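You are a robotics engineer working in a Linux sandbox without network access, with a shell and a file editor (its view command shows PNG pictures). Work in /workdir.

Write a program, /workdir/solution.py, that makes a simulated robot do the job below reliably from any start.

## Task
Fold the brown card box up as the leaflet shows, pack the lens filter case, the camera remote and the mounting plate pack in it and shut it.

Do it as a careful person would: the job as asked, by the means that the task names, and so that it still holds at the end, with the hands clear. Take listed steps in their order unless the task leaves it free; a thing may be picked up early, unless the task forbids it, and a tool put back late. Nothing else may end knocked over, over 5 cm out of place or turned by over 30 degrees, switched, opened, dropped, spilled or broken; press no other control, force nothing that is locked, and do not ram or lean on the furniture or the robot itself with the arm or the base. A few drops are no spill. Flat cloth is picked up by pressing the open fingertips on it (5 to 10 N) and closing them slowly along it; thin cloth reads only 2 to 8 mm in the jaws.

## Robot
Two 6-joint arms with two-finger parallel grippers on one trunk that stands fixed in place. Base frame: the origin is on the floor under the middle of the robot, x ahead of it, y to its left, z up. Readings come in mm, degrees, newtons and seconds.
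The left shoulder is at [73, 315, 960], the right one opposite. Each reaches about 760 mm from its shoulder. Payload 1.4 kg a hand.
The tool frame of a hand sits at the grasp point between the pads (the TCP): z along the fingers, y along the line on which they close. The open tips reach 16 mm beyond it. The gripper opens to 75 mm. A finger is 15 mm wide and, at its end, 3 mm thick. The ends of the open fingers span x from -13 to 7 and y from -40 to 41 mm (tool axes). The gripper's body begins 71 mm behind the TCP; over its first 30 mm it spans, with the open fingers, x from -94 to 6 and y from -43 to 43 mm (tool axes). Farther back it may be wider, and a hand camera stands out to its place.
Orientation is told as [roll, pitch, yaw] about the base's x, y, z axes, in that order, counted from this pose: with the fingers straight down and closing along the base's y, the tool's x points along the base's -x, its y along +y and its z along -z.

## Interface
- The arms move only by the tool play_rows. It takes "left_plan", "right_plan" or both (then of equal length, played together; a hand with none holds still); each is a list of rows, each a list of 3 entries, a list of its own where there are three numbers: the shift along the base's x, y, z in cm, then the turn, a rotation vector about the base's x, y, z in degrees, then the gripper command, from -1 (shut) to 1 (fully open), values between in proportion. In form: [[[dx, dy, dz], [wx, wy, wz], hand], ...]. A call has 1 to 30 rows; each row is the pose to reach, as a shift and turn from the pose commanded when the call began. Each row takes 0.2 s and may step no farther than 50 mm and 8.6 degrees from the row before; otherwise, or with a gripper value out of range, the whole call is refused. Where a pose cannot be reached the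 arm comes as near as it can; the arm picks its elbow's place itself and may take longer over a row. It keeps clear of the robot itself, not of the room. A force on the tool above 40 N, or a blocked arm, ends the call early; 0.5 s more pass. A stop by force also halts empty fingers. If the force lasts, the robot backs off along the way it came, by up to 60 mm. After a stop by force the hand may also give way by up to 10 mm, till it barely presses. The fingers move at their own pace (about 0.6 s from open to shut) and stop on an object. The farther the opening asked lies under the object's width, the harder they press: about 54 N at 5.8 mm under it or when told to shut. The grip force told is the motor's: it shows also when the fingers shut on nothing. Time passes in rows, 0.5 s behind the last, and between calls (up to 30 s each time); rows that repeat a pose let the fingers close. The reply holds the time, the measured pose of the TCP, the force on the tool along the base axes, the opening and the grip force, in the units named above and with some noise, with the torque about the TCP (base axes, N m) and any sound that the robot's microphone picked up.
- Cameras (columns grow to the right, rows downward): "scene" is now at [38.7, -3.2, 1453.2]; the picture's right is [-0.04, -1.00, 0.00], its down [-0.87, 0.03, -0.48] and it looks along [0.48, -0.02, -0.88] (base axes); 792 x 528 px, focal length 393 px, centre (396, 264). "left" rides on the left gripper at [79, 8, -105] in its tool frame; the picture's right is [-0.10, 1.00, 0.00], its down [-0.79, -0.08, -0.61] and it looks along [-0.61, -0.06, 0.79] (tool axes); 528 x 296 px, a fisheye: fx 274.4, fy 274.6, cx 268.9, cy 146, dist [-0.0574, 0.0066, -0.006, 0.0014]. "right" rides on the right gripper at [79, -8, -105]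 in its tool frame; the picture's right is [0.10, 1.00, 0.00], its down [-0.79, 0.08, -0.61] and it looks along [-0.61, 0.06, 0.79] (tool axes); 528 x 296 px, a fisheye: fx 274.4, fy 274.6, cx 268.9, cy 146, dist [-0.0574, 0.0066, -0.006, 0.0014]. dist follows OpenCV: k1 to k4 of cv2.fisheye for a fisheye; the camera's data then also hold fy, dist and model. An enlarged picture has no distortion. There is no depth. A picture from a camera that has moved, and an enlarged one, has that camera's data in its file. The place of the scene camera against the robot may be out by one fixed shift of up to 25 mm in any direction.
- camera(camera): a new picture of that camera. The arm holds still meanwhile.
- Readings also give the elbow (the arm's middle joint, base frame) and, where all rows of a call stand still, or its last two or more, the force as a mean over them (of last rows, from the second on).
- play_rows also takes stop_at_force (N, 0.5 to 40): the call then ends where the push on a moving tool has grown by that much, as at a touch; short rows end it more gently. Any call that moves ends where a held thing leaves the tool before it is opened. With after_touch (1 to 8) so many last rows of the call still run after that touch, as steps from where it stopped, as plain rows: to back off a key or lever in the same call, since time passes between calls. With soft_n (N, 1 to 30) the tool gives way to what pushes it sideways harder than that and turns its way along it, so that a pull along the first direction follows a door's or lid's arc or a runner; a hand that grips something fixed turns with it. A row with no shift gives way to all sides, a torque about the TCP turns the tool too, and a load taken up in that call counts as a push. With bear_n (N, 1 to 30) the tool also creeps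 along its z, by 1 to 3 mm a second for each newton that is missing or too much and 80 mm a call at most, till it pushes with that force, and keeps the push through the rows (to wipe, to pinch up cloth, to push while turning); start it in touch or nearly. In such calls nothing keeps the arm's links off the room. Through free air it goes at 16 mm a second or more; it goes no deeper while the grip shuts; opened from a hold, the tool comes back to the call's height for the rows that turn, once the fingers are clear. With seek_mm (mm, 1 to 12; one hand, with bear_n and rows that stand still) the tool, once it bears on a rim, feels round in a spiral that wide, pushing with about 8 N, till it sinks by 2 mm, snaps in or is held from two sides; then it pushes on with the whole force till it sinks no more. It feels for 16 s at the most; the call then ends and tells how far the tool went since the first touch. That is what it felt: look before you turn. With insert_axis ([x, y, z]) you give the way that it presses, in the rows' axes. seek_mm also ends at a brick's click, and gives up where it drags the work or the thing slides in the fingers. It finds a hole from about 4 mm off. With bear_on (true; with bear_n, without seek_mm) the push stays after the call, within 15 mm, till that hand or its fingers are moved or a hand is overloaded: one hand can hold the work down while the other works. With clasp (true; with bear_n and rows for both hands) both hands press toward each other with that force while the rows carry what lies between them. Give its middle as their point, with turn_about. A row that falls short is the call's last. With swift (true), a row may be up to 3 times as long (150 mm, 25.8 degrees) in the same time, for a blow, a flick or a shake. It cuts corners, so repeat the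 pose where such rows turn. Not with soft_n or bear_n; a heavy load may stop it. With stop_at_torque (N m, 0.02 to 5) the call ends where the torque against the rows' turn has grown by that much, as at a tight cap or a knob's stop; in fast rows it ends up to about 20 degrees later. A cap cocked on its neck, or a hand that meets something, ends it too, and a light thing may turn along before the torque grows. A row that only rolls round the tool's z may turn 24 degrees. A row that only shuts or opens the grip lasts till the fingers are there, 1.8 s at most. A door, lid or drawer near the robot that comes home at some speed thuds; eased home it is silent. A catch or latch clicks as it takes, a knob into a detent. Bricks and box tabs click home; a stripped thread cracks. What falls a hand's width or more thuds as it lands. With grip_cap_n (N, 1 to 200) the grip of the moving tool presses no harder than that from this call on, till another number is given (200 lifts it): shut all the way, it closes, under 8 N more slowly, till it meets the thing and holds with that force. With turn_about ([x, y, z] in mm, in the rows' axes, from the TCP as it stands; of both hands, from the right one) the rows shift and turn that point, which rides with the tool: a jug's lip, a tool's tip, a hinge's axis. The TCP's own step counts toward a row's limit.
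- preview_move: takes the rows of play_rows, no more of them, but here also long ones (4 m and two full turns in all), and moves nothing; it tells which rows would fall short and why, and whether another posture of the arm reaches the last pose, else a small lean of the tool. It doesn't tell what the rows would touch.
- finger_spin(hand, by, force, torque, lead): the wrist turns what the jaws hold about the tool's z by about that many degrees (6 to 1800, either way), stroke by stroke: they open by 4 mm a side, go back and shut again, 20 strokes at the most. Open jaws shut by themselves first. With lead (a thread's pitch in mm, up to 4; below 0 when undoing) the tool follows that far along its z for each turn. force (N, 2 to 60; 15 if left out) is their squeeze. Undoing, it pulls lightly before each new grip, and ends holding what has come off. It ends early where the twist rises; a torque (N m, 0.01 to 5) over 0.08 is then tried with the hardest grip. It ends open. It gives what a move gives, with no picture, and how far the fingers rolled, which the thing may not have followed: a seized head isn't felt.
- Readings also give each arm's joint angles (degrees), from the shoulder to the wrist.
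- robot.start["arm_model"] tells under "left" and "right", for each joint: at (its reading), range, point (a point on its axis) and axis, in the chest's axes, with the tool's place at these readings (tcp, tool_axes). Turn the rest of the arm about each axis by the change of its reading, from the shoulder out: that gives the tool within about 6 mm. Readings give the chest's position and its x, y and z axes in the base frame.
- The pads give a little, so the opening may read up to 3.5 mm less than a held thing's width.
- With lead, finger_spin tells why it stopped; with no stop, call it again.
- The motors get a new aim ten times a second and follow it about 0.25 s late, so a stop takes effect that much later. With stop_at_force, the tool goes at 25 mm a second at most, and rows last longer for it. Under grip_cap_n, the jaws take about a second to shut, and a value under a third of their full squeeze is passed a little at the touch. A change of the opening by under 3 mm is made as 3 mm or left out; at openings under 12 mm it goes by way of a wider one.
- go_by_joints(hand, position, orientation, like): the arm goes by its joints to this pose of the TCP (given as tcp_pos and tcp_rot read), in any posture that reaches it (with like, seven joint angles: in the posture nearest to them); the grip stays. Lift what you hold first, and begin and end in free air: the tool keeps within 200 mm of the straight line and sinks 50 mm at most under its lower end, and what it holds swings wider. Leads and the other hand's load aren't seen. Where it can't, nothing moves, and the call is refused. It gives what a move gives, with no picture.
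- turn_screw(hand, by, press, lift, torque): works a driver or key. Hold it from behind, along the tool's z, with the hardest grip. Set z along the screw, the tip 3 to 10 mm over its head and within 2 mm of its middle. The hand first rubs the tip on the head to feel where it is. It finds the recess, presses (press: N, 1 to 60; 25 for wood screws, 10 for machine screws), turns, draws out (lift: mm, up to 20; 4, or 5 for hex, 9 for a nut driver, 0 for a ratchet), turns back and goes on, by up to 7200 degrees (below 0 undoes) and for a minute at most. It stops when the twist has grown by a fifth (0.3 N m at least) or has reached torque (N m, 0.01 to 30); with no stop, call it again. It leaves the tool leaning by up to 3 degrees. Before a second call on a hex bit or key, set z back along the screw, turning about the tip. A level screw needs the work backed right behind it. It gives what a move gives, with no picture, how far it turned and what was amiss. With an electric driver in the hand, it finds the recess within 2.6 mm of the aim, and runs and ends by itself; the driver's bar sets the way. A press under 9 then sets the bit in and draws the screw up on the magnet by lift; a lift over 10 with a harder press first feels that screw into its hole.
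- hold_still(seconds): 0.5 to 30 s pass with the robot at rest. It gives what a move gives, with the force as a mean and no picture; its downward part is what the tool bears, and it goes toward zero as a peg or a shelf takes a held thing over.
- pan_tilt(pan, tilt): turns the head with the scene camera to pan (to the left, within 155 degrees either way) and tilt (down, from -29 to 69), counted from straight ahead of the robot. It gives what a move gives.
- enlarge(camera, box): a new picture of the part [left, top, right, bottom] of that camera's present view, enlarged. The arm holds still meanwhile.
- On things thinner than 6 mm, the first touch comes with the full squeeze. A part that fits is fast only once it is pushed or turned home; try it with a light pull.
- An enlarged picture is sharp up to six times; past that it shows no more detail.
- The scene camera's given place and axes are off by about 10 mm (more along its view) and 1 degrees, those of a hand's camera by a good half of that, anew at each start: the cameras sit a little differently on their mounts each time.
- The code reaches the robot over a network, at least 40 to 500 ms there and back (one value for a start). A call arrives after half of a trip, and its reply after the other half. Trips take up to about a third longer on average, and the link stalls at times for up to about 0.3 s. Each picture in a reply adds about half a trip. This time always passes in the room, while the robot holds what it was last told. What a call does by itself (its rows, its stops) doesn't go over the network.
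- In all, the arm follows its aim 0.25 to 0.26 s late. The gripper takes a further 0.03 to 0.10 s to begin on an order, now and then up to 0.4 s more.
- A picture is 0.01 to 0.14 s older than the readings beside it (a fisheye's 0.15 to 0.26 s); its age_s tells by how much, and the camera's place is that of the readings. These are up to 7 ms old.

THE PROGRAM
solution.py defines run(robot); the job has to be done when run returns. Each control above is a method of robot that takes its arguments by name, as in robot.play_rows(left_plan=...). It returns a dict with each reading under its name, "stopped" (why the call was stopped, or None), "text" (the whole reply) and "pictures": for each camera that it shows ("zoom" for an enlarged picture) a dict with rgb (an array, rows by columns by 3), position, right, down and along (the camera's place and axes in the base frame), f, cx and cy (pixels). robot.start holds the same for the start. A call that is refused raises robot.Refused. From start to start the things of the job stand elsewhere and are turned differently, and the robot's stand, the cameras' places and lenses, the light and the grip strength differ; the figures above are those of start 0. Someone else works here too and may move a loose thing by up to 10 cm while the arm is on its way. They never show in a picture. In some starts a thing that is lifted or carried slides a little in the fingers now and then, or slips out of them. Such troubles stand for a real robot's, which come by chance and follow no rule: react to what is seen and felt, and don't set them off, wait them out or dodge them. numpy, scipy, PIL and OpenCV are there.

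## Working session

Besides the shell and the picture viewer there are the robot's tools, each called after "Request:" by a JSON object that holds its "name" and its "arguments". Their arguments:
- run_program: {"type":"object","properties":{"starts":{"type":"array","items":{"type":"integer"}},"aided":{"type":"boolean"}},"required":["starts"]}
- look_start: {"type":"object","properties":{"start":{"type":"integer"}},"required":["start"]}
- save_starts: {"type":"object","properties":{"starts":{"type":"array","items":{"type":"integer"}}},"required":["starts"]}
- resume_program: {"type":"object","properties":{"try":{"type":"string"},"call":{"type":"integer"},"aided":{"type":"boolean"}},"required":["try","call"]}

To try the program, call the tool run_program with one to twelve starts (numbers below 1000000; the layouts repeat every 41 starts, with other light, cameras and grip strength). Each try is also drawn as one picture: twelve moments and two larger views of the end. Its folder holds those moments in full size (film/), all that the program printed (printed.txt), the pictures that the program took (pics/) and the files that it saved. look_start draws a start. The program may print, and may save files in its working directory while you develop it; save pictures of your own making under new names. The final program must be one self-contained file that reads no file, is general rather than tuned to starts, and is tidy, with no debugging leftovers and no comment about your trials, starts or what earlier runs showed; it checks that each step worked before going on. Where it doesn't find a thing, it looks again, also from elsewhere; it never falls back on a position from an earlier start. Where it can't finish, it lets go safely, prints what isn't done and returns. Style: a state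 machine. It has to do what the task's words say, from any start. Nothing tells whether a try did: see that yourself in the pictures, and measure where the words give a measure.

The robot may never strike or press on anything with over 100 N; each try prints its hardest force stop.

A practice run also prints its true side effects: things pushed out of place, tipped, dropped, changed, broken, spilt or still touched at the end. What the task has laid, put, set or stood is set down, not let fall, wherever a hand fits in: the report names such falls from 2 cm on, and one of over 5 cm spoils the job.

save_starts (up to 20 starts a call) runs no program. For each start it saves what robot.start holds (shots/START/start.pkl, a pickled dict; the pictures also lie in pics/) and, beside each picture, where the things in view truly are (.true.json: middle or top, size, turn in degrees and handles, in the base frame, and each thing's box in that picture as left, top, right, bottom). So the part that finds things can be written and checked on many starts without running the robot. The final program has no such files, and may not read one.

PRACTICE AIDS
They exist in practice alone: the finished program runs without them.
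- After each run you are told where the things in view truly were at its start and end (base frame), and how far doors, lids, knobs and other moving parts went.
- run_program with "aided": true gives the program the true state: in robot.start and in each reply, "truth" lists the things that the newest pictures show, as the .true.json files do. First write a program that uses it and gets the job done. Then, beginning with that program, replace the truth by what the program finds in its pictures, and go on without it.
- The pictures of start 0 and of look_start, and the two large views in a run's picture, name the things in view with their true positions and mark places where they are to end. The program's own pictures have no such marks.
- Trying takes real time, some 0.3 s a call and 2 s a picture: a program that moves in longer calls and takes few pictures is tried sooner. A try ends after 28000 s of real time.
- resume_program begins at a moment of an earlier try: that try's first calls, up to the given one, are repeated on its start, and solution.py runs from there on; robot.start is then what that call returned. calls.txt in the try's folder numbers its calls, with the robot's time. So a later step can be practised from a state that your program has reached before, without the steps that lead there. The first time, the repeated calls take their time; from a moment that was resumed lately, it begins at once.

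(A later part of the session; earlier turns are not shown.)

```bash
cd /workdir; cat dev/fold8.py dev/fold9.py
```

```text
def d2(a): return A(-cosd(a),sind(a))
def onwall(c1,S,s): return A(0,1.5)+59*d2(c1)+6.8*d2(c1+S/2)+s*d2(c1+S)+1.5*d2(c1+S-90)
def two(s,T1,T2,F=(0,0),at=None,under=0):
    """fingertips at T1 (inner) and T2 (outer), in (u,z); F acts at `at`"""
    d=T1-T2; w=np.hypot(*d); ph=-atand(d[1],d[0]); m=(T1+T2)/2; at=m if at is None else at
    return aim(s.h,s.at(*m)+s.bias,handR(s.inw,ph,s.beta,s.cam),w-under,TIP,s.inw*F[0]+UP*F[1],s.at(*at))
def wall(g,cam=-1):
    B=g.box(); return Crease(g,'left',B.P(0,91.6,0),B.V(0,-1,0),59,0,cam,'front wall')
def lift(g,r,top=85,ph1=25):
    s=wall(g); B=g.box()
    def p(c1,ph,f,w=0):
        c3=A(0,1.5)+65.8*d2(c1); T=c3+r*d2(90+ph); F=f*d2(c1+90)
        return aim(s.h,s.at(*T),handR(s.inw,ph,0,s.cam),w,TIP,s.inw*F[0]+UP*F[1],s.at(*c3))
    for c in((10,20,30,40),(55,70,top)):
        s.go(*[p(c1,ph1*c1/top,4.5) for c1 in c],step=15); s.st('lift')
    g.zoom(B.P(0,100,30),300); g.call('hold_still',seconds=4)
    s.go(p(70,15,2),p(52,0,0)); s.st('back')
    s.go((None,None,grip(30)),(p(52,0,0)[0]+UP*45,None,grip(30))); s.st('free'); g.zoom(B.P(0,100,30),300)
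def front(g):
    B=g.box(); s=wall(g)
    def p(T2,ph,w,F=(0,0)): return two(s,A(*T2)+w*d2(180+ph),A(*T2),F)
    s.go(p((-110,100),-30,72),p((-115,45),-60,72),p((-105,28),-60,72),hold=1,grip_cap_n=200); s.st('start')
    s.go(p((-80,28),-60,72,(0,0)),p((-50,28),-60,72,(2,0)),p((-28,28),-60,72,(3,-1)),step=15); s.st('touch'); g.zoom(B.P(0,100,30),300)
    s.go(p((-15,32),-50,68,(4.5,-1)),p((-1.5,35),-40,64,(6,-2)),step=15,turn=5); s.st('up'); g.zoom(B.P(0,100,30),300)
    for SS in((90,105,120),(135,150),(165,)):
        ps=[]
        for S in SS:
            T1=onwall(90,S,45); n=-4.5*d2(S)
            ps.append(two(s,T1,A(-1.5,np.interp(S,(90,150,180),(35,26,20))),(6,n[1]),None))
        s.go(*ps,turn=5); s.st('S%d'%S); g.zoom(B.P(0,100,30),300)
    s.go(two(s,A(8,20),A(-1.5,20),(3,-3),under=10),hold=3); s.st('shut'); g.zoom(B.P(0,100,30),300)
    g.call('hold_still',seconds=5)
    s.go(two(s,A(8,20),A(-1.5,20),under=10),(None,None,grip(30)),hold=1); s.st('open')
    s.go(two(s,A(18,100),A(-12,100)))
def over(s,ph1,peak,hold,ph2=None):
    g=s.g; u0,r=hinge(s); s.bias=A(0,0,0); o=A(u0,1.5); ph2=ph2 or ph1
    s.go(*[roll(s,u0,r,ph,5,.2) for ph in np.linspace(0,ph1,7)[1:]]); s.st('top')
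    def p(th,ph,w,F):
        T2=o+r*d2(th)+1.5*d2(th-90); return two(s,T2+w*d2(180+ph),T2,F)
    w=((o+r*d2(peak)+1.5*d2(peak-90))[1]-3)/sind(ph2)-2.5
    s.go(p((90+ph1+peak)/2,(ph1+ph2)/2,w,(2,-5)),p(peak,ph2,w,(2,-9)),p(peak,ph2,w,(2,-14)),hold=1); s.st('press %.0f'%w)
    if hold: g.call('hold_still',seconds=hold)
    rest=(peak-14)*.66
    s.go(p(peak,ph2,w,(1,-4)),*[p(th,min(ph1,th-90),max(w,20),(0,0)) for th in np.linspace(peak,rest-6,6)[1:]]); s.st('back')
    s.go((p(rest-6,rest-96,30,(0,0))[0]+UP*55,None,grip(30))); g.call('camera',camera=s.h); s.st('free')
def side(g,name,peak=150,hold=6,hands=('left','right')):
    L=HINGE[name][2]-20
    for ph1 in(45,40,35,30):
        C=crease(g,name,hands,keys=((0,-25,0),(0,0,L),(0,0,90),(ph1,L*sind(ph1),L*cosd(ph1)),(ph1,L+3,12)))
        if C and abs(C.beta)<=20: break
    log('ph1',ph1)
    if grasp(C,g.T[name]['now']): over(C,ph1,peak,hold)
def grasp(s,th0):
    g=s.g; L=s.L; w=min(75,L*cosd(th0)+22); s.lev=0; s.bias=A(0,0,0)
    z=0 if th0<35 else L*sind(th0)-24; h=L*sind(th0)-z+1
    c=-L*cosd(th0)-13+w/2
    g.joints(s.h,s.pose(c,90,0,0,w))
    s.go(s.pose(c,z+15,0,0,w),hold=1,grip_cap_n=200)
    s.bias=g.servo(s.h,s.pose(c,z+15,0,0,w),n=1)
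    if z: s.go(s.pose(c,z+1.5,0,0,w)); s.st('down')
    else:
        s.go(s.pose(c,1.5,0,0,w,2,c),s.pose(c,1.5,0,0,w,5,c),step=12); s.st('down')
        s.bias=s.bias+UP*np.clip(s.loc(g.pt(s.h))[2]-1.5,-8,8)
    s.go(s.pose(c,z+1.5,0,0,0,0 if z else 4,c),hold=4,grip_cap_n=20); s.st('bite')
    ze=L-h-2
    s.go(*[s.pose(c*(1-f*f),z+1.5+(ze-z)*f,0,0,0,4,c*(1-f)) for f in(.1,.3,.55,.8,1)],hold=1,grip_cap_n=200); s.st('shut')
    if g.w(s.h)<8 and g.w(s.h)>1: return True
    s.go((None,None,grip(40)),s.pose(0,100,0,0,40)); return False
def grasp(s,th0):
    g=s.g; L=s.L; w=min(75,L*cosd(th0)+22); s.lev=0; s.bias=A(0,0,0)
    z=0 if th0<35 else L*sind(th0)-22; h=L*sind(th0)-z
    c=-L*cosd(th0)-13+w/2
    g.joints(s.h,s.pose(c,90,0,0,w))
    s.go(s.pose(c,z+15,0,0,w),hold=1,grip_cap_n=200)
    s.bias=g.servo(s.h,s.pose(c,z+15,0,0,w),n=1)
    if z: s.go(s.pose(c,z+1.5,0,0,w)); s.st('down')
    else:
        s.go(s.pose(c,1.5,0,0,w,2,c),s.pose(c,1.5,0,0,w,5,c),step=12); s.st('down')
        s.bias=s.bias+UP*np.clip(s.loc(g.pt(s.h))[2]-1.5,-8,8)
    ps=[]; w0=h/np.tan(np.radians(min(th0,85)))
    for w in list(np.arange(w0+4,12,-5))+[0,0,0]:
        lead=w+5 if w else (10,5,0)[sum(p[2]==-1 for p in ps)]
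        th=max(th0,atand(h,lead)); u=-L*cosd(th)+min(lead,w0)/2
        ps.append(s.pose(u,1.5+L*sind(th)-h,0,0,w,4,u*.5))
    s.go(*ps,hold=1); s.st('shut')
    if g.w(s.h)<8 and g.w(s.h)>1: return True
    s.go((None,None,grip(40)),s.pose(0,100,0,0,40)); return False
def over(s,ph1,peak,hold):
    g=s.g; L=s.L; u0,r=hinge(s); r-=s.bias[2]; s.bias=UP*s.bias[2]; o=A(u0,1.5)
    s.go(*[roll(s,u0,r,ph,4,.2) for ph in np.linspace(0,ph1,7)[1:]]); s.st('top r%.0f'%r)
    def T2(th,r): return o+r*d2(th)+1.5*d2(th-90)
    T1=A(u0+L+8,4); a=T2(90+ph1,r); b=T2(140,r); a1=a+3*d2(180+ph1)
    s.go(*[two(s,a1+(T1-a1)*f,a+(b-a)*f,(0,-4-3*f)) for f in np.linspace(0,1,7)[1:]],hold=1); s.st('anchor')
    e=T2(peak,min(r,L-22))
    s.go(*[two(s,T1,b+(e-b)*f,(0,-8-4*f)) for f in(.33,.67,1)],hold=2); s.st('flat')
    if hold: g.call('hold_still',seconds=hold)
    rest=(peak-14)*.62; w=np.hypot(*(T1-e))+5
    ps=[two(s,T2(th,r)+w*d2(180+ph),T2(th,r),(0,-F)) for th,ph,F in((peak,12,5),(150,18,2),(130,20,1),(110,15,0),(rest-12,5,0))]
    s.go(*ps,(ps[-1][0]+UP*55,None)); g.call('camera',camera=s.h); s.st('free')
def over(s,ph1,hold):
    g=s.g; u0,r=hinge(s); r-=s.bias[2]; s.bias=UP*s.bias[2]
    s.go(*[roll(s,u0,r,ph,4,.2) for ph in np.linspace(0,ph1,7)[1:]],hold=1+5*hold); s.st('top')
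    ph=(76+ph1)*.63-90
    s.go(*[roll(s,u0,r,p,1,0) for p in np.linspace(ph1,ph,5)[1:]],(None,None,grip(30)),roll(s,u0,r+40,ph,0,w=30)); g.call('camera',camera=s.h); s.st('free')
def side(g,name,hold=3,hands=('left','right')):
    L=HINGE[name][2]-20
    for ph1 in(45,40,35,30):
        C=crease(g,name,hands,keys=((0,-25,0),(0,0,L),(0,0,90),(ph1,L*sind(ph1),L*cosd(ph1))))
        if C and abs(C.beta)<=10: break
    log('ph1',ph1)
    if grasp(C,g.T[name]['now']): over(C,ph1,hold)
def deep(g,name,peak,hold=6,P=15,hands=('left','right')):
    th0=g.T[name]['now']; L=HINGE[name][2]; u1=min(75-L*cosd(th0)-7,L+6)
    s=crease(g,name,hands,keys=((0,u1-37,0),(0,u1-37,80),(30,u1-32,22),(30,u1-10,10)))
    g.joints(s.h,s.pose(u1,85,0,37.5,75))
    s.go(s.pose(u1,75,0,37.5,75),hold=1,grip_cap_n=200)
    s.bias=g.servo(s.h,s.pose(u1,75,0,37.5,75),n=1)
    s.go(s.pose(u1,15,0,37.5,75),s.pose(u1,3,4,37.5,75,2,u1),s.pose(u1,3,4,37.5,75,7,u1),step=20); s.st('down')
    u1,_,z=s.loc(g.pt(s.h,s.f1(75))); s.bias=A(0,0,0)
    e=A(0,1.5)+min(33,L-17)*d2(peak)+1.5*d2(peak-90); w=np.hypot(u1-e[0],e[1]-4); ph=min(32,atand(e[1]-4,u1-e[0]))
    if ph==32: w=(u1*np.tan(np.radians(180-peak))-1)/(sind(32)+cosd(32)*np.tan(np.radians(180-peak)))
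    def p(ph,w,P,x=0): return s.pose(u1,z,ph,w/2,w,P,u1-x)
    s.go(p(4,75,P),p(30,70,P),*[p(30,x,P,8) for x in np.linspace(70,w+8,5)[1:]],p(ph,w,P,10),turn=5,hold=2); s.st('flat w%.0f ph%.0f'%(w,ph))
    if hold: g.call('hold_still',seconds=hold)
    s.go(p(ph,w+6,P*.7,5),p(25,50,8),p(15,72,6),p(8,75,3),s.pose(u1-3,z+15,3,37.5,75),s.pose(u1-10,85,0,37.5,75),step=20); g.call('camera',camera=s.h); s.st('free')
def sag(h,p,R,F,at):
    p1,R1=loaded(h,p,R,F,at); return max(np.linalg.norm(p1-p)/6,np.degrees(Rot.from_matrix(R1@R.T).magnitude()))
def crease(g,name,hands=('left','right'),keys=None,park=True,load=None):
    """keys: (phi,u,z) of the point between the tips; load: (phi,u,z,P,x)"""
    pt,inw,L,span=HINGE[name]; B=g.box(); inw=B.V(*inw,0); t=np.cross(UP,inw); o=[]
    if not keys: keys=((-4,-30,0),(18,-26,10),(38,-23,18)); load=(38,-23,18,20,15)
    for h in hands:
        for k in(-1,-.5,0,.5,1):
            c=B.P(*pt,0)+t*span*k
            for cam in(1,-1):
                for beta in(0,10,-10,20,-20,30,-30):
                    def ps(phi,u,z): R=handR(inw,phi,beta,cam); return c+inw*u+UP*z-16*R[:,2],R
                    m,a=reach(h,[ps(*x) for x in keys])
                    if m<3: continue
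                    sg=sag(h,*ps(*load[:3]),-UP*load[3]+inw*4,c+inw*load[4]) if load else 0
                    o.append((abs(beta)*.15+a+max(0,20-m)*.3+abs(k)+max(0,sg-15),h,k,cam,beta,a,m,sg))
    if not o: return None
    _,h,k,cam,beta,a,m,sg=min(o); log(name,h,k,cam,beta,a,m,'sag',sg)
    other='left' if h=='right' else 'right'
    if park and np.linalg.norm(g.pos(other)-PARK[other][0])>40: g.joints(other,PARK[other])
    C=Crease(g,h,B.P(*pt,0)+t*span*k,inw,L,beta,cam,name); C.ease=min(1,18.5/max(sg,1)); return C
def deep(g,name,peak,hold=6,P=17,Fu=5,hands=('left','right')):
    th0=g.T[name]['now']; L=HINGE[name][2]; u1=min(75-L*cosd(th0)-6,L+8)
    s=crease(g,name,hands,keys=((0,u1-37,0),(0,u1-37,80),(32,u1-32,22),(32,u1-10,10)),load=(32,u1-10,10,P,u1-5)); P*=s.ease
    g.joints(s.h,s.pose(u1,85,0,37.5,75))
    s.go(s.pose(u1,75,0,37.5,75),hold=1,grip_cap_n=200)
    s.bias=g.servo(s.h,s.pose(u1,75,0,37.5,75),n=1)
    s.go(s.pose(u1,15,0,37.5,75),s.pose(u1,3,4,37.5,75,2,u1),s.pose(u1,3,4,37.5,75,7,u1),step=20); s.st('down')
    u1,_,z=s.loc(g.pt(s.h,s.f1(75))); s.bias=A(0,0,0)
    e=A(0,1.5)+min(35,L-15)*d2(peak)+1.5*d2(peak-90); w=np.hypot(u1-e[0],e[1]-4); ph=min(32,atand(e[1]-4,u1-e[0]))
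    if ph==32: w=(u1*np.tan(np.radians(180-peak))-1)/(sind(32)+cosd(32)*np.tan(np.radians(180-peak)))
    def p(ph,w,P,x=0,Fu=0): return s.pose(u1,z,ph,w/2,w,P,u1-x,Fu)
    s.go(p(4,75,P),p(32,70,P,0,Fu/2),*[p(32,x,P,8,Fu) for x in np.linspace(70,w+6,6)[1:]],turn=5,hold=1); s.st('closed')
    s.go(p(ph,w,P,10,Fu/2),hold=2); s.st('flat w%.0f ph%.0f'%(w,ph))
    if hold: g.call('hold_still',seconds=hold)
    u1=s.loc(g.pt(s.h,s.f1(g.w(s.h))))[0]
    s.go(p(ph,w+6,P*.7,5),p(25,50,8),p(15,72,6),p(8,75,3),s.pose(u1-3,z+15,3,37.5,75),s.pose(u1-10,85,0,37.5,75),step=20); g.call('camera',camera=s.h); s.st('free')
def front1(g):
    B=g.box(); s=wall(g)
    def p(T2,ph,w,F=(0,0)): return two(s,A(*T2)+w*d2(180+ph),A(*T2),F)
    s.go(p((-110,100),-30,72),p((-115,45),-68,72),p((-100,32),-68,72),hold=1,grip_cap_n=200)
    s.bias=g.servo('left',p((-100,32),-68,72),n=1); s.st('start')
    s.go(p((-80,32),-68,72,(0,0)),p((-50,32),-68,72,(2,0)),p((-20,32),-68,72,(3,0)),p((-1.5,32),-68,72,(5,0)),step=15,hold=1); s.st('up')
    for SS in((50,65,80),(90,100),(110,120)):
        ps=[]
        for S in SS:
            T1=onwall(90,S,50)+A(-2,2); n=-4.5*d2(S)
            ps.append(two(s,T1,A(-1.5,35),(5,n[1]),None))
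        s.go(*ps,turn=5); s.st('S%d'%S)
    g.zoom(B.P(0,100,30),300)
    return s
def front2(s):
    g=s.g; B=g.box()
    for SS in((130,),(140,),(150,),(165,)):
        ps=[]
        for S in SS:
            T1=onwall(90,S,47); n=-4.5*d2(S)
            ps.append(two(s,T1,A(-1.5,np.interp(S,(120,150,180),(35,26,20))),(4,n[1]),None))
        s.go(*ps,turn=5,hold=1); s.st('S%d'%S)
    g.zoom(B.P(0,100,30),300)
    s.go(two(s,A(8,20),A(-1.5,20),(3,-3),under=10),hold=3); s.st('shut'); g.zoom(B.P(0,100,30),300)
    g.call('hold_still',seconds=5)
    s.go(two(s,A(8,20),A(-1.5,20),under=-20),hold=1); s.st('open')
    s.go(two(s,A(18,100),A(-12,100)))
def onwall(c1,S,s):
    c2=max(5,S-115); return A(0,1.5)+59*d2(c1)+6.8*d2(c1+c2)+s*d2(c1+S)+1.5*d2(c1+S-90)
def front1(g):
    B=g.box(); s=wall(g)
    def p(T2,ph,w,F=(0,0)): return two(s,A(*T2)+w*d2(180+ph),A(*T2),F)
    s.go(p((-110,100),-30,72),p((-115,45),-68,72),p((-100,32),-68,72),hold=1,grip_cap_n=200)
    s.bias=g.servo('left',p((-100,32),-68,72),n=1); s.st('start')
    ps=[p((-50,32),-68,72,(2,0)),p((-20,32),-68,72,(3,0)),p((-1.5,32),-68,72,(5,0))]
    for S in(50,65,80,90,100,110,120,130,140,150,160):
        n=-4.5*d2(S)
        ps.append(two(s,onwall(90,S,52),A(-1.5,np.interp(S,(100,130,160),(34,24,12))),(np.interp(S,(90,160),(5,3)),min(-2,n[1])),None))
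    s.go(*ps,step=22,turn=6,hold=1); s.st('S160')
    g.zoom(B.P(0,100,30),300)
    return s
def front2(s):
    g=s.g; B=g.box()
    s.go(two(s,A(8,12),A(-1.5,12),(2,-5),under=10),hold=3); s.st('shut'); g.zoom(B.P(0,100,30),300)
    g.call('hold_still',seconds=3); s.st('held')
    s.go(two(s,A(8,20),A(-1.5,20),under=-20),hold=1); s.st('open')
    s.go(two(s,A(18,100),A(-12,100)))
def front1(g):
    B=g.box(); s=wall(g)
    def p(T2,ph,w,F=(0,0)): return two(s,A(*T2)+w*d2(180+ph),A(*T2),F)
    s.go(p((-110,100),-30,72),p((-115,45),-68,72),p((-100,32),-68,72),hold=1,grip_cap_n=200)
    s.bias=g.servo('left',p((-100,32),-68,72),n=1); s.st('start')
    ps=[p((-50,32),-68,72,(2,0)),p((-20,32),-68,72,(3,0)),p((-1.5,32),-68,72,(5,0))]
    for S in(50,65,80,90,100):
        n=-4.5*d2(S)
        ps.append(two(s,onwall(90,S,52),A(-1.5,34),(4,min(-2,n[1])),None))
    ps+=[two(s,A(48,46),A(-3,30),(1,-8),A(48,46)),two(s,A(46,36),A(-3,24),(0,-12),A(46,36)),two(s,A(44,24),A(-3,18),(0,-12),A(44,24))]
    s.go(*ps,step=22,turn=6,hold=2); s.st('press')
    s.go(two(s,A(44,8),A(-3,8),(0,-8),A(40,8)),hold=2); s.st('down')
    g.zoom(B.P(0,100,30),300)
    return s
def front2(s):
    g=s.g; B=g.box()
    s.go(*[two(s,A(u,9),A(-1.5,9),(0,-2)) for u in(36,30,24,18)],two(s,A(8,9),A(-1.5,9),(0,-3),under=10),hold=4); s.st('shut'); g.zoom(B.P(0,100,30),300)
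    g.call('hold_still',seconds=3); s.st('held')
    s.go(two(s,A(8,20),A(-1.5,20),under=-20),hold=1); s.st('open')
    s.go(two(s,A(18,100),A(-12,100)))
HINGE['wall top']=((0,150.6),(0,-1),65,20)
_pry=pry
def tray(g):
    for name in('right side','left side'):
        g.call('camera',camera='scene'); side(g,name,4)
    g.call('camera',camera='scene'); carry(g,'left',-1,Box((385,190),10)); g.call('camera',camera='scene')
    H=hold(g,'right',-30,-290,10)
    for sa,sb in((-1,1),(1,1),(1,-1),(-1,-1)): ear(g,'left',sa,sb,151)
    unhold(g,'right',H); look(g)
def lift(g,r,top=85,ph1=25):
    s=wall(g); B=g.box()
    def p(c1,ph,f,w=0):
        c3=A(0,1.5)+59*d2(c1); T=c3+r*d2(90+ph); F=f*d2(c1+90)
        return aim(s.h,s.at(*T),handR(s.inw,ph,0,s.cam),w,TIP,s.inw*F[0]+UP*F[1],s.at(*c3))
    for c in((10,20,30,40),(55,70,top)):
        s.go(*[p(c1,ph1*c1/top,4.5) for c1 in c],step=15); s.st('lift')
    g.call('hold_still',seconds=3)
    s.go(p(70,15,2),p(52,0,0)); s.st('back')
    s.go((None,None,grip(30)),(p(52,0,0)[0]+UP*45,None,grip(30))); s.st('free'); g.zoom(B.P(0,100,30),300)
def side(g,name,hold=3,hands=('left','right')):
    L=HINGE[name][2]-20
    for ph1 in(48,44,40,35,30):
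        C=crease(g,name,hands,keys=((0,-25,0),(0,0,L),(0,0,90),(ph1,L*sind(ph1),L*cosd(ph1))))
        if C and abs(C.beta)<=20: break
    log('ph1',ph1)
    if grasp(C,g.T[name]['now']): over(C,ph1,hold)
def tray(g):
    for name in('right side','left side'):
        g.call('camera',camera='scene'); side(g,name,6)
    g.call('camera',camera='scene'); carry(g,'left',-1,Box((385,190),10)); g.call('camera',camera='scene')
    H=hold(g,'right',-30,-290,10)
    for sa,sb in((-1,1),(1,1),(1,-1),(-1,-1)): ear(g,'left',sa,sb,151)
    unhold(g,'right',H); look(g)
def wedge(g,h='right',sa=-1,b=0):
    B=g.box(); th=g.T[('left' if sa>0 else 'right')+' side']['now']; s=wall(g)
    def pose(up,v,w=None,z=0):
        e=B.V(sa*cosd(th),0,sind(th)); d=B.V(0,1,0)
        return aim(h,B.P(sa*91.6,b,1.5+z)+e*up,frame(-e*cosd(v[1])+d*sind(v[1]),d*v[0]),w)
    best=max((min(15,reach(h,[pose(u,v)[:2] for u in(35,100)])[0])-abs(v[1]-15)*.3,v) for v in[(c,x) for c in(1,-1) for x in(0,15,30)]); v=best[1]; log('wedge',best)
    g.joints(h,pose(100,v)); g.move(**{h:[pose(75,v,36),pose(35,v,36)]},hold=1)
    g.move(**{h:[pose(35,v,0)]*4+[pose(35,v,0,40)]},hold=1,grip_cap_n=200)
    def p(u,z,ph=-68,w=72): return two(s,A(u,z)+w*d2(180+ph),A(u,z))
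    g.joints('left',p(-150,70)); s.go(p(-150,20),hold=1); s.bias=g.servo('left',p(-150,20),n=1)
    g.zoom(B.P(0,100,30),400); s.st('lifted '+str(g.T['inner wall']['centre']))
    s.go(p(-145,6),p(-90,8),p(-88,20),hold=1); s.st('under'); g.zoom(B.P(0,100,30),400)
    g.move(**{h:[pose(35,v,0,2),pose(35,v,30),pose(110,v,30)]},step=15); g.zoom(B.P(0,100,30),400); s.st('rest')
    H=hold(g,'right',0,-15,18,(-5,-25),F=(0,3)); s2=wall(g); s2.bias=s.bias; s=s2
    def q(c1,r,f,ph=-68): T=A(0,1.5)+r*d2(c1)+1.5*d2(c1-90); return two(s,T+72*d2(180+ph),T,f*d2(c1+90),T)
    for cc in((20,30,40),(55,70,85)):
        s.go(*[q(c,88,3) for c in cc],step=15); s.st('raise')
    g.zoom(B.P(0,100,30),400); g.call('hold_still',seconds=3)
    s.go(q(60,88,1),q(40,88,0),q(30,100,0)); s.st('back'); g.zoom(B.P(0,100,30),400)
def tip(g,h='left',sa=-1,b=40,top=72,lean=25):
    B=g.box(); th=g.T[('left' if sa>0 else 'right')+' side']['now']; o=B.P(0,91.6,1.5); ax=B.V(-1,0,0)
    e=B.V(sa*cosd(th),0,sind(th)); d=B.V(0,1,0); R=frame(-e*cosd(lean)+d*sind(lean),d)
    def pose(up,t=0,w=None,z=0,f=0):
        Q=rot(ax,t); return aim(h,o+UP*z+Q@(B.P(sa*91.6,b,1.5)+e*up-o),Q@R,w,F=-UP*f,at=o+d*120)
    log('tip',[reach(h,[pose(25,t)[:2]]) for t in(0,top/2,top)])
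    def st(t): log(g.n,t,B.of(g.pt(h)),'w',g.w(h),g.last[h+'_grasp_force'],'F',B.M.T@g.F(h),'T',B.M.T@g.Tq(h)*10,g.tb(),g.T['box']['centre'][2],g.angles())
    g.joints(h,pose(100)); g.move(**{h:[pose(75,0,36),pose(25,0,36)]},hold=1)
    g.move(**{h:[(None,None,-1),pose(25,0,0)]},grip_cap_n=200); st('grip')
    for tt in((6,12,20),(30,40),(50,60,top)):
        g.move(**{h:[pose(25,t,0,6,2) for t in tt]}); st('tilt')
    g.zoom(B.P(0,100,30),500); g.call('hold_still',seconds=3)
    g.move(**{h:[pose(25,t,0,6) for t in np.linspace(top,0,10)[1:]]+[pose(25,0,0)]},turn=8.4); st('down')
    g.move(**{h:[(None,None,grip(30)),pose(100,0,30)]}); st('free'); look(g)
def front1(g,c0):
    B=g.box(); s=wall(g)
    def p(T1,ph,w,F=(0,0)): T1=A(*T1); return two(s,T1,T1-max(w,.01)*d2(180+ph),F,T1)
    def q(c1,S,r,ph,w,f,t=0):
        T=A(0,1.5)+59*d2(c1)+r*d2(c1+S)+4*d2(c1+S-90); return p(T,ph,w,f*d2(c1+S+90)+t*d2(c1+S))
    e=A(0,1.5)+124*d2(c0)
    g.joints('left',p(e+A(-35,40),-40,0)); s.go(p(e+A(-35,40),-40,0),p(e+A(-15,-25),-40,0),hold=1,grip_cap_n=200)
    s.bias=g.servo('left',p(e+A(-15,-25),-40,0),n=1); s.st('start')
    s.go(*[q(c,0,36,-40,0,f) for c,f in((c0,0),(50,1.5),(70,2),(90,3))],step=18); s.st('up')
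    s.go(q(90,10,36,-36,0,7),q(90,25,38,-30,0,6),q(90,40,42,-22,0,4.5),step=10,turn=5); s.st('S40')
    s.go(q(90,55,47,-14,20,4),q(90,70,51,-6,56,4),step=12,turn=5,hold=1); s.st('S70'); g.zoom(B.P(0,100,30),300)
    s.go(q(90,85,52,-6,56,5,1),q(90,100,52,-6,54,7,1),step=12,turn=5,hold=1); s.st('S100'); g.zoom(B.P(0,100,30),300)
    s.go(two(s,A(47,32),A(-3,28),(0,-12),A(46,36)),two(s,A(45,20),A(-3,18),(0,-12),A(44,24)),step=12,hold=2); s.st('press')
    s.go(two(s,A(45,8),A(-3,8),(0,-6),A(40,8)),hold=2); s.st('down')
    g.zoom(B.P(0,100,30),300)
    return s
def front2(s):
    g=s.g; B=g.box()
    s.go(*[two(s,A(u,14),A(-1.5,14),(0,-2)) for u in(36,30,24,18)],two(s,A(8,14),A(-1.5,14),(0,-2),under=10),hold=8); s.st('shut'); g.zoom(B.P(0,100,30),300)
    s.go(two(s,A(8,14),A(-1.5,14),under=-20),hold=1); s.st('open')
    s.go(two(s,A(18,100),A(-12,100)))
def front1(g,c0):
    B=g.box(); s=wall(g)
    def p(T1,ph,w,F=(0,0)): T1=A(*T1); return two(s,T1,T1-max(w,.01)*d2(180+ph),F,T1)
    def q(c1,S,r,ph,w,f,t=0):
        T=A(0,1.5)+59*d2(c1)+r*d2(c1+S)+4*d2(c1+S-90); return p(T,ph,w,f*d2(c1+S+90)+t*d2(c1+S))
    e=A(0,1.5)+124*d2(c0)
    g.joints('left',p(e+A(-35,40),-40,0)); s.go(p(e+A(-35,40),-40,0),p(e+A(-15,-25),-40,0),hold=1,grip_cap_n=200)
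    s.bias=g.servo('left',p(e+A(-15,-25),-40,0),n=1); s.st('start')
    s.go(*[q(c,0,36,-40,0,f) for c,f in((c0,0),(50,1.5),(70,2),(90,3))],step=18); s.st('up')
    s.go(q(90,10,36,-36,0,7),q(90,25,38,-30,0,6),q(90,40,42,-22,0,4),step=10,turn=5); s.st('S40')
    s.go(q(88,55,47,-16,20,3,-1),q(88,70,51,-12,62,3,-2),step=12,turn=5,hold=1); s.st('S70')
    s.go(p((48,68),-18,60,(-1,-5)),p((48,64),-20,60,(-1,-10)),step=12,turn=5,hold=1); s.st('S90'); g.zoom(B.P(0,100,30),300)
    for i in range(10):
        u,_,z=s.loc(g.pt('left',s.f1(g.w('left'))))
        if z<42: break
        s.go(p((46,z-4),min(-3,-atand(z-40,56)),58,(-1,-20)),hold=12); s.st('press')
    s.go(two(s,A(45,20),A(-3,18),(0,-8),A(44,24)),two(s,A(45,12),A(-3,12),(0,-3),A(40,8)),hold=2); s.st('down')
    g.zoom(B.P(0,100,30),300)
    return s
def wall(g,cam=-1,a=0):
    B=g.box(); return Crease(g,'left',B.P(a,91.6,0),B.V(0,-1,0),59,0,cam,'front wall')
def front1(g):
    B=g.box(); s=wall(g,a=-42)
    def p(T2,ph,w,F=(0,0)): return two(s,A(*T2)+w*d2(180+ph),A(*T2),F)
    s.go(p((-110,100),-30,72),p((-115,45),-68,72),p((-100,32),-68,72),hold=1,grip_cap_n=200)
    s.bias=g.servo('left',p((-100,32),-68,72),n=1); s.st('start')
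    ps=[p((-50,32),-68,72,(2,0)),p((-20,32),-68,72,(2.5,0)),p((-2.5,32),-68,72,(4,0))]
    for S in(50,65,80,90,100):
        n=-4.5*d2(S)
        ps.append(two(s,onwall(90,S,52),A(-3,34),(3,min(-2,n[1])),None))
    s.go(*ps,step=22,turn=6,hold=1); s.st('S100')
    s.go(two(s,A(48,46),A(-5,30),(0,-8),A(48,46)),two(s,A(46,36),A(-5,24),(0,-12),A(46,36)),two(s,A(44,24),A(-5,18),(0,-12),A(44,24)),step=12,hold=2); s.st('press')
    s.go(two(s,A(44,10),A(-3,10),(0,-6),A(40,8)),hold=2); s.st('down')
    s.go(*[two(s,A(u,12),A(-1.5,12),(0,-2)) for u in(36,30,24,18,14)],hold=2); s.st('narrow')
    return s
def palm(s,be,z,w,P):
    R=handR(s.inw,0,-be,s.cam); t=s.at(3.4,z)+s.bias
    return aim(s.h,t,R,w,TIP,-UP*P,t+R@A(-90,0,-87))
def front2(s):
    g=s.g; B=g.box(); log(handR(s.inw,0,20,s.cam)[:,2])
    for be in(12,18,24):
        s.go(palm(s,be,12,15,4),hold=1); s.st('lean %d'%be)
    g.zoom(B.P(0,100,30),300)
    for P in(12,20):
        s.go(palm(s,24,16,15,P),hold=2); s.st('press %d'%P)
    for w in(8,15,0):
        s.go(palm(s,24,16,w,20),hold=5); s.st('w %d'%w)
    s.go(palm(s,24,20,30,0),hold=1); s.st('open')
    s.go(palm(s,10,100,30,0))
```

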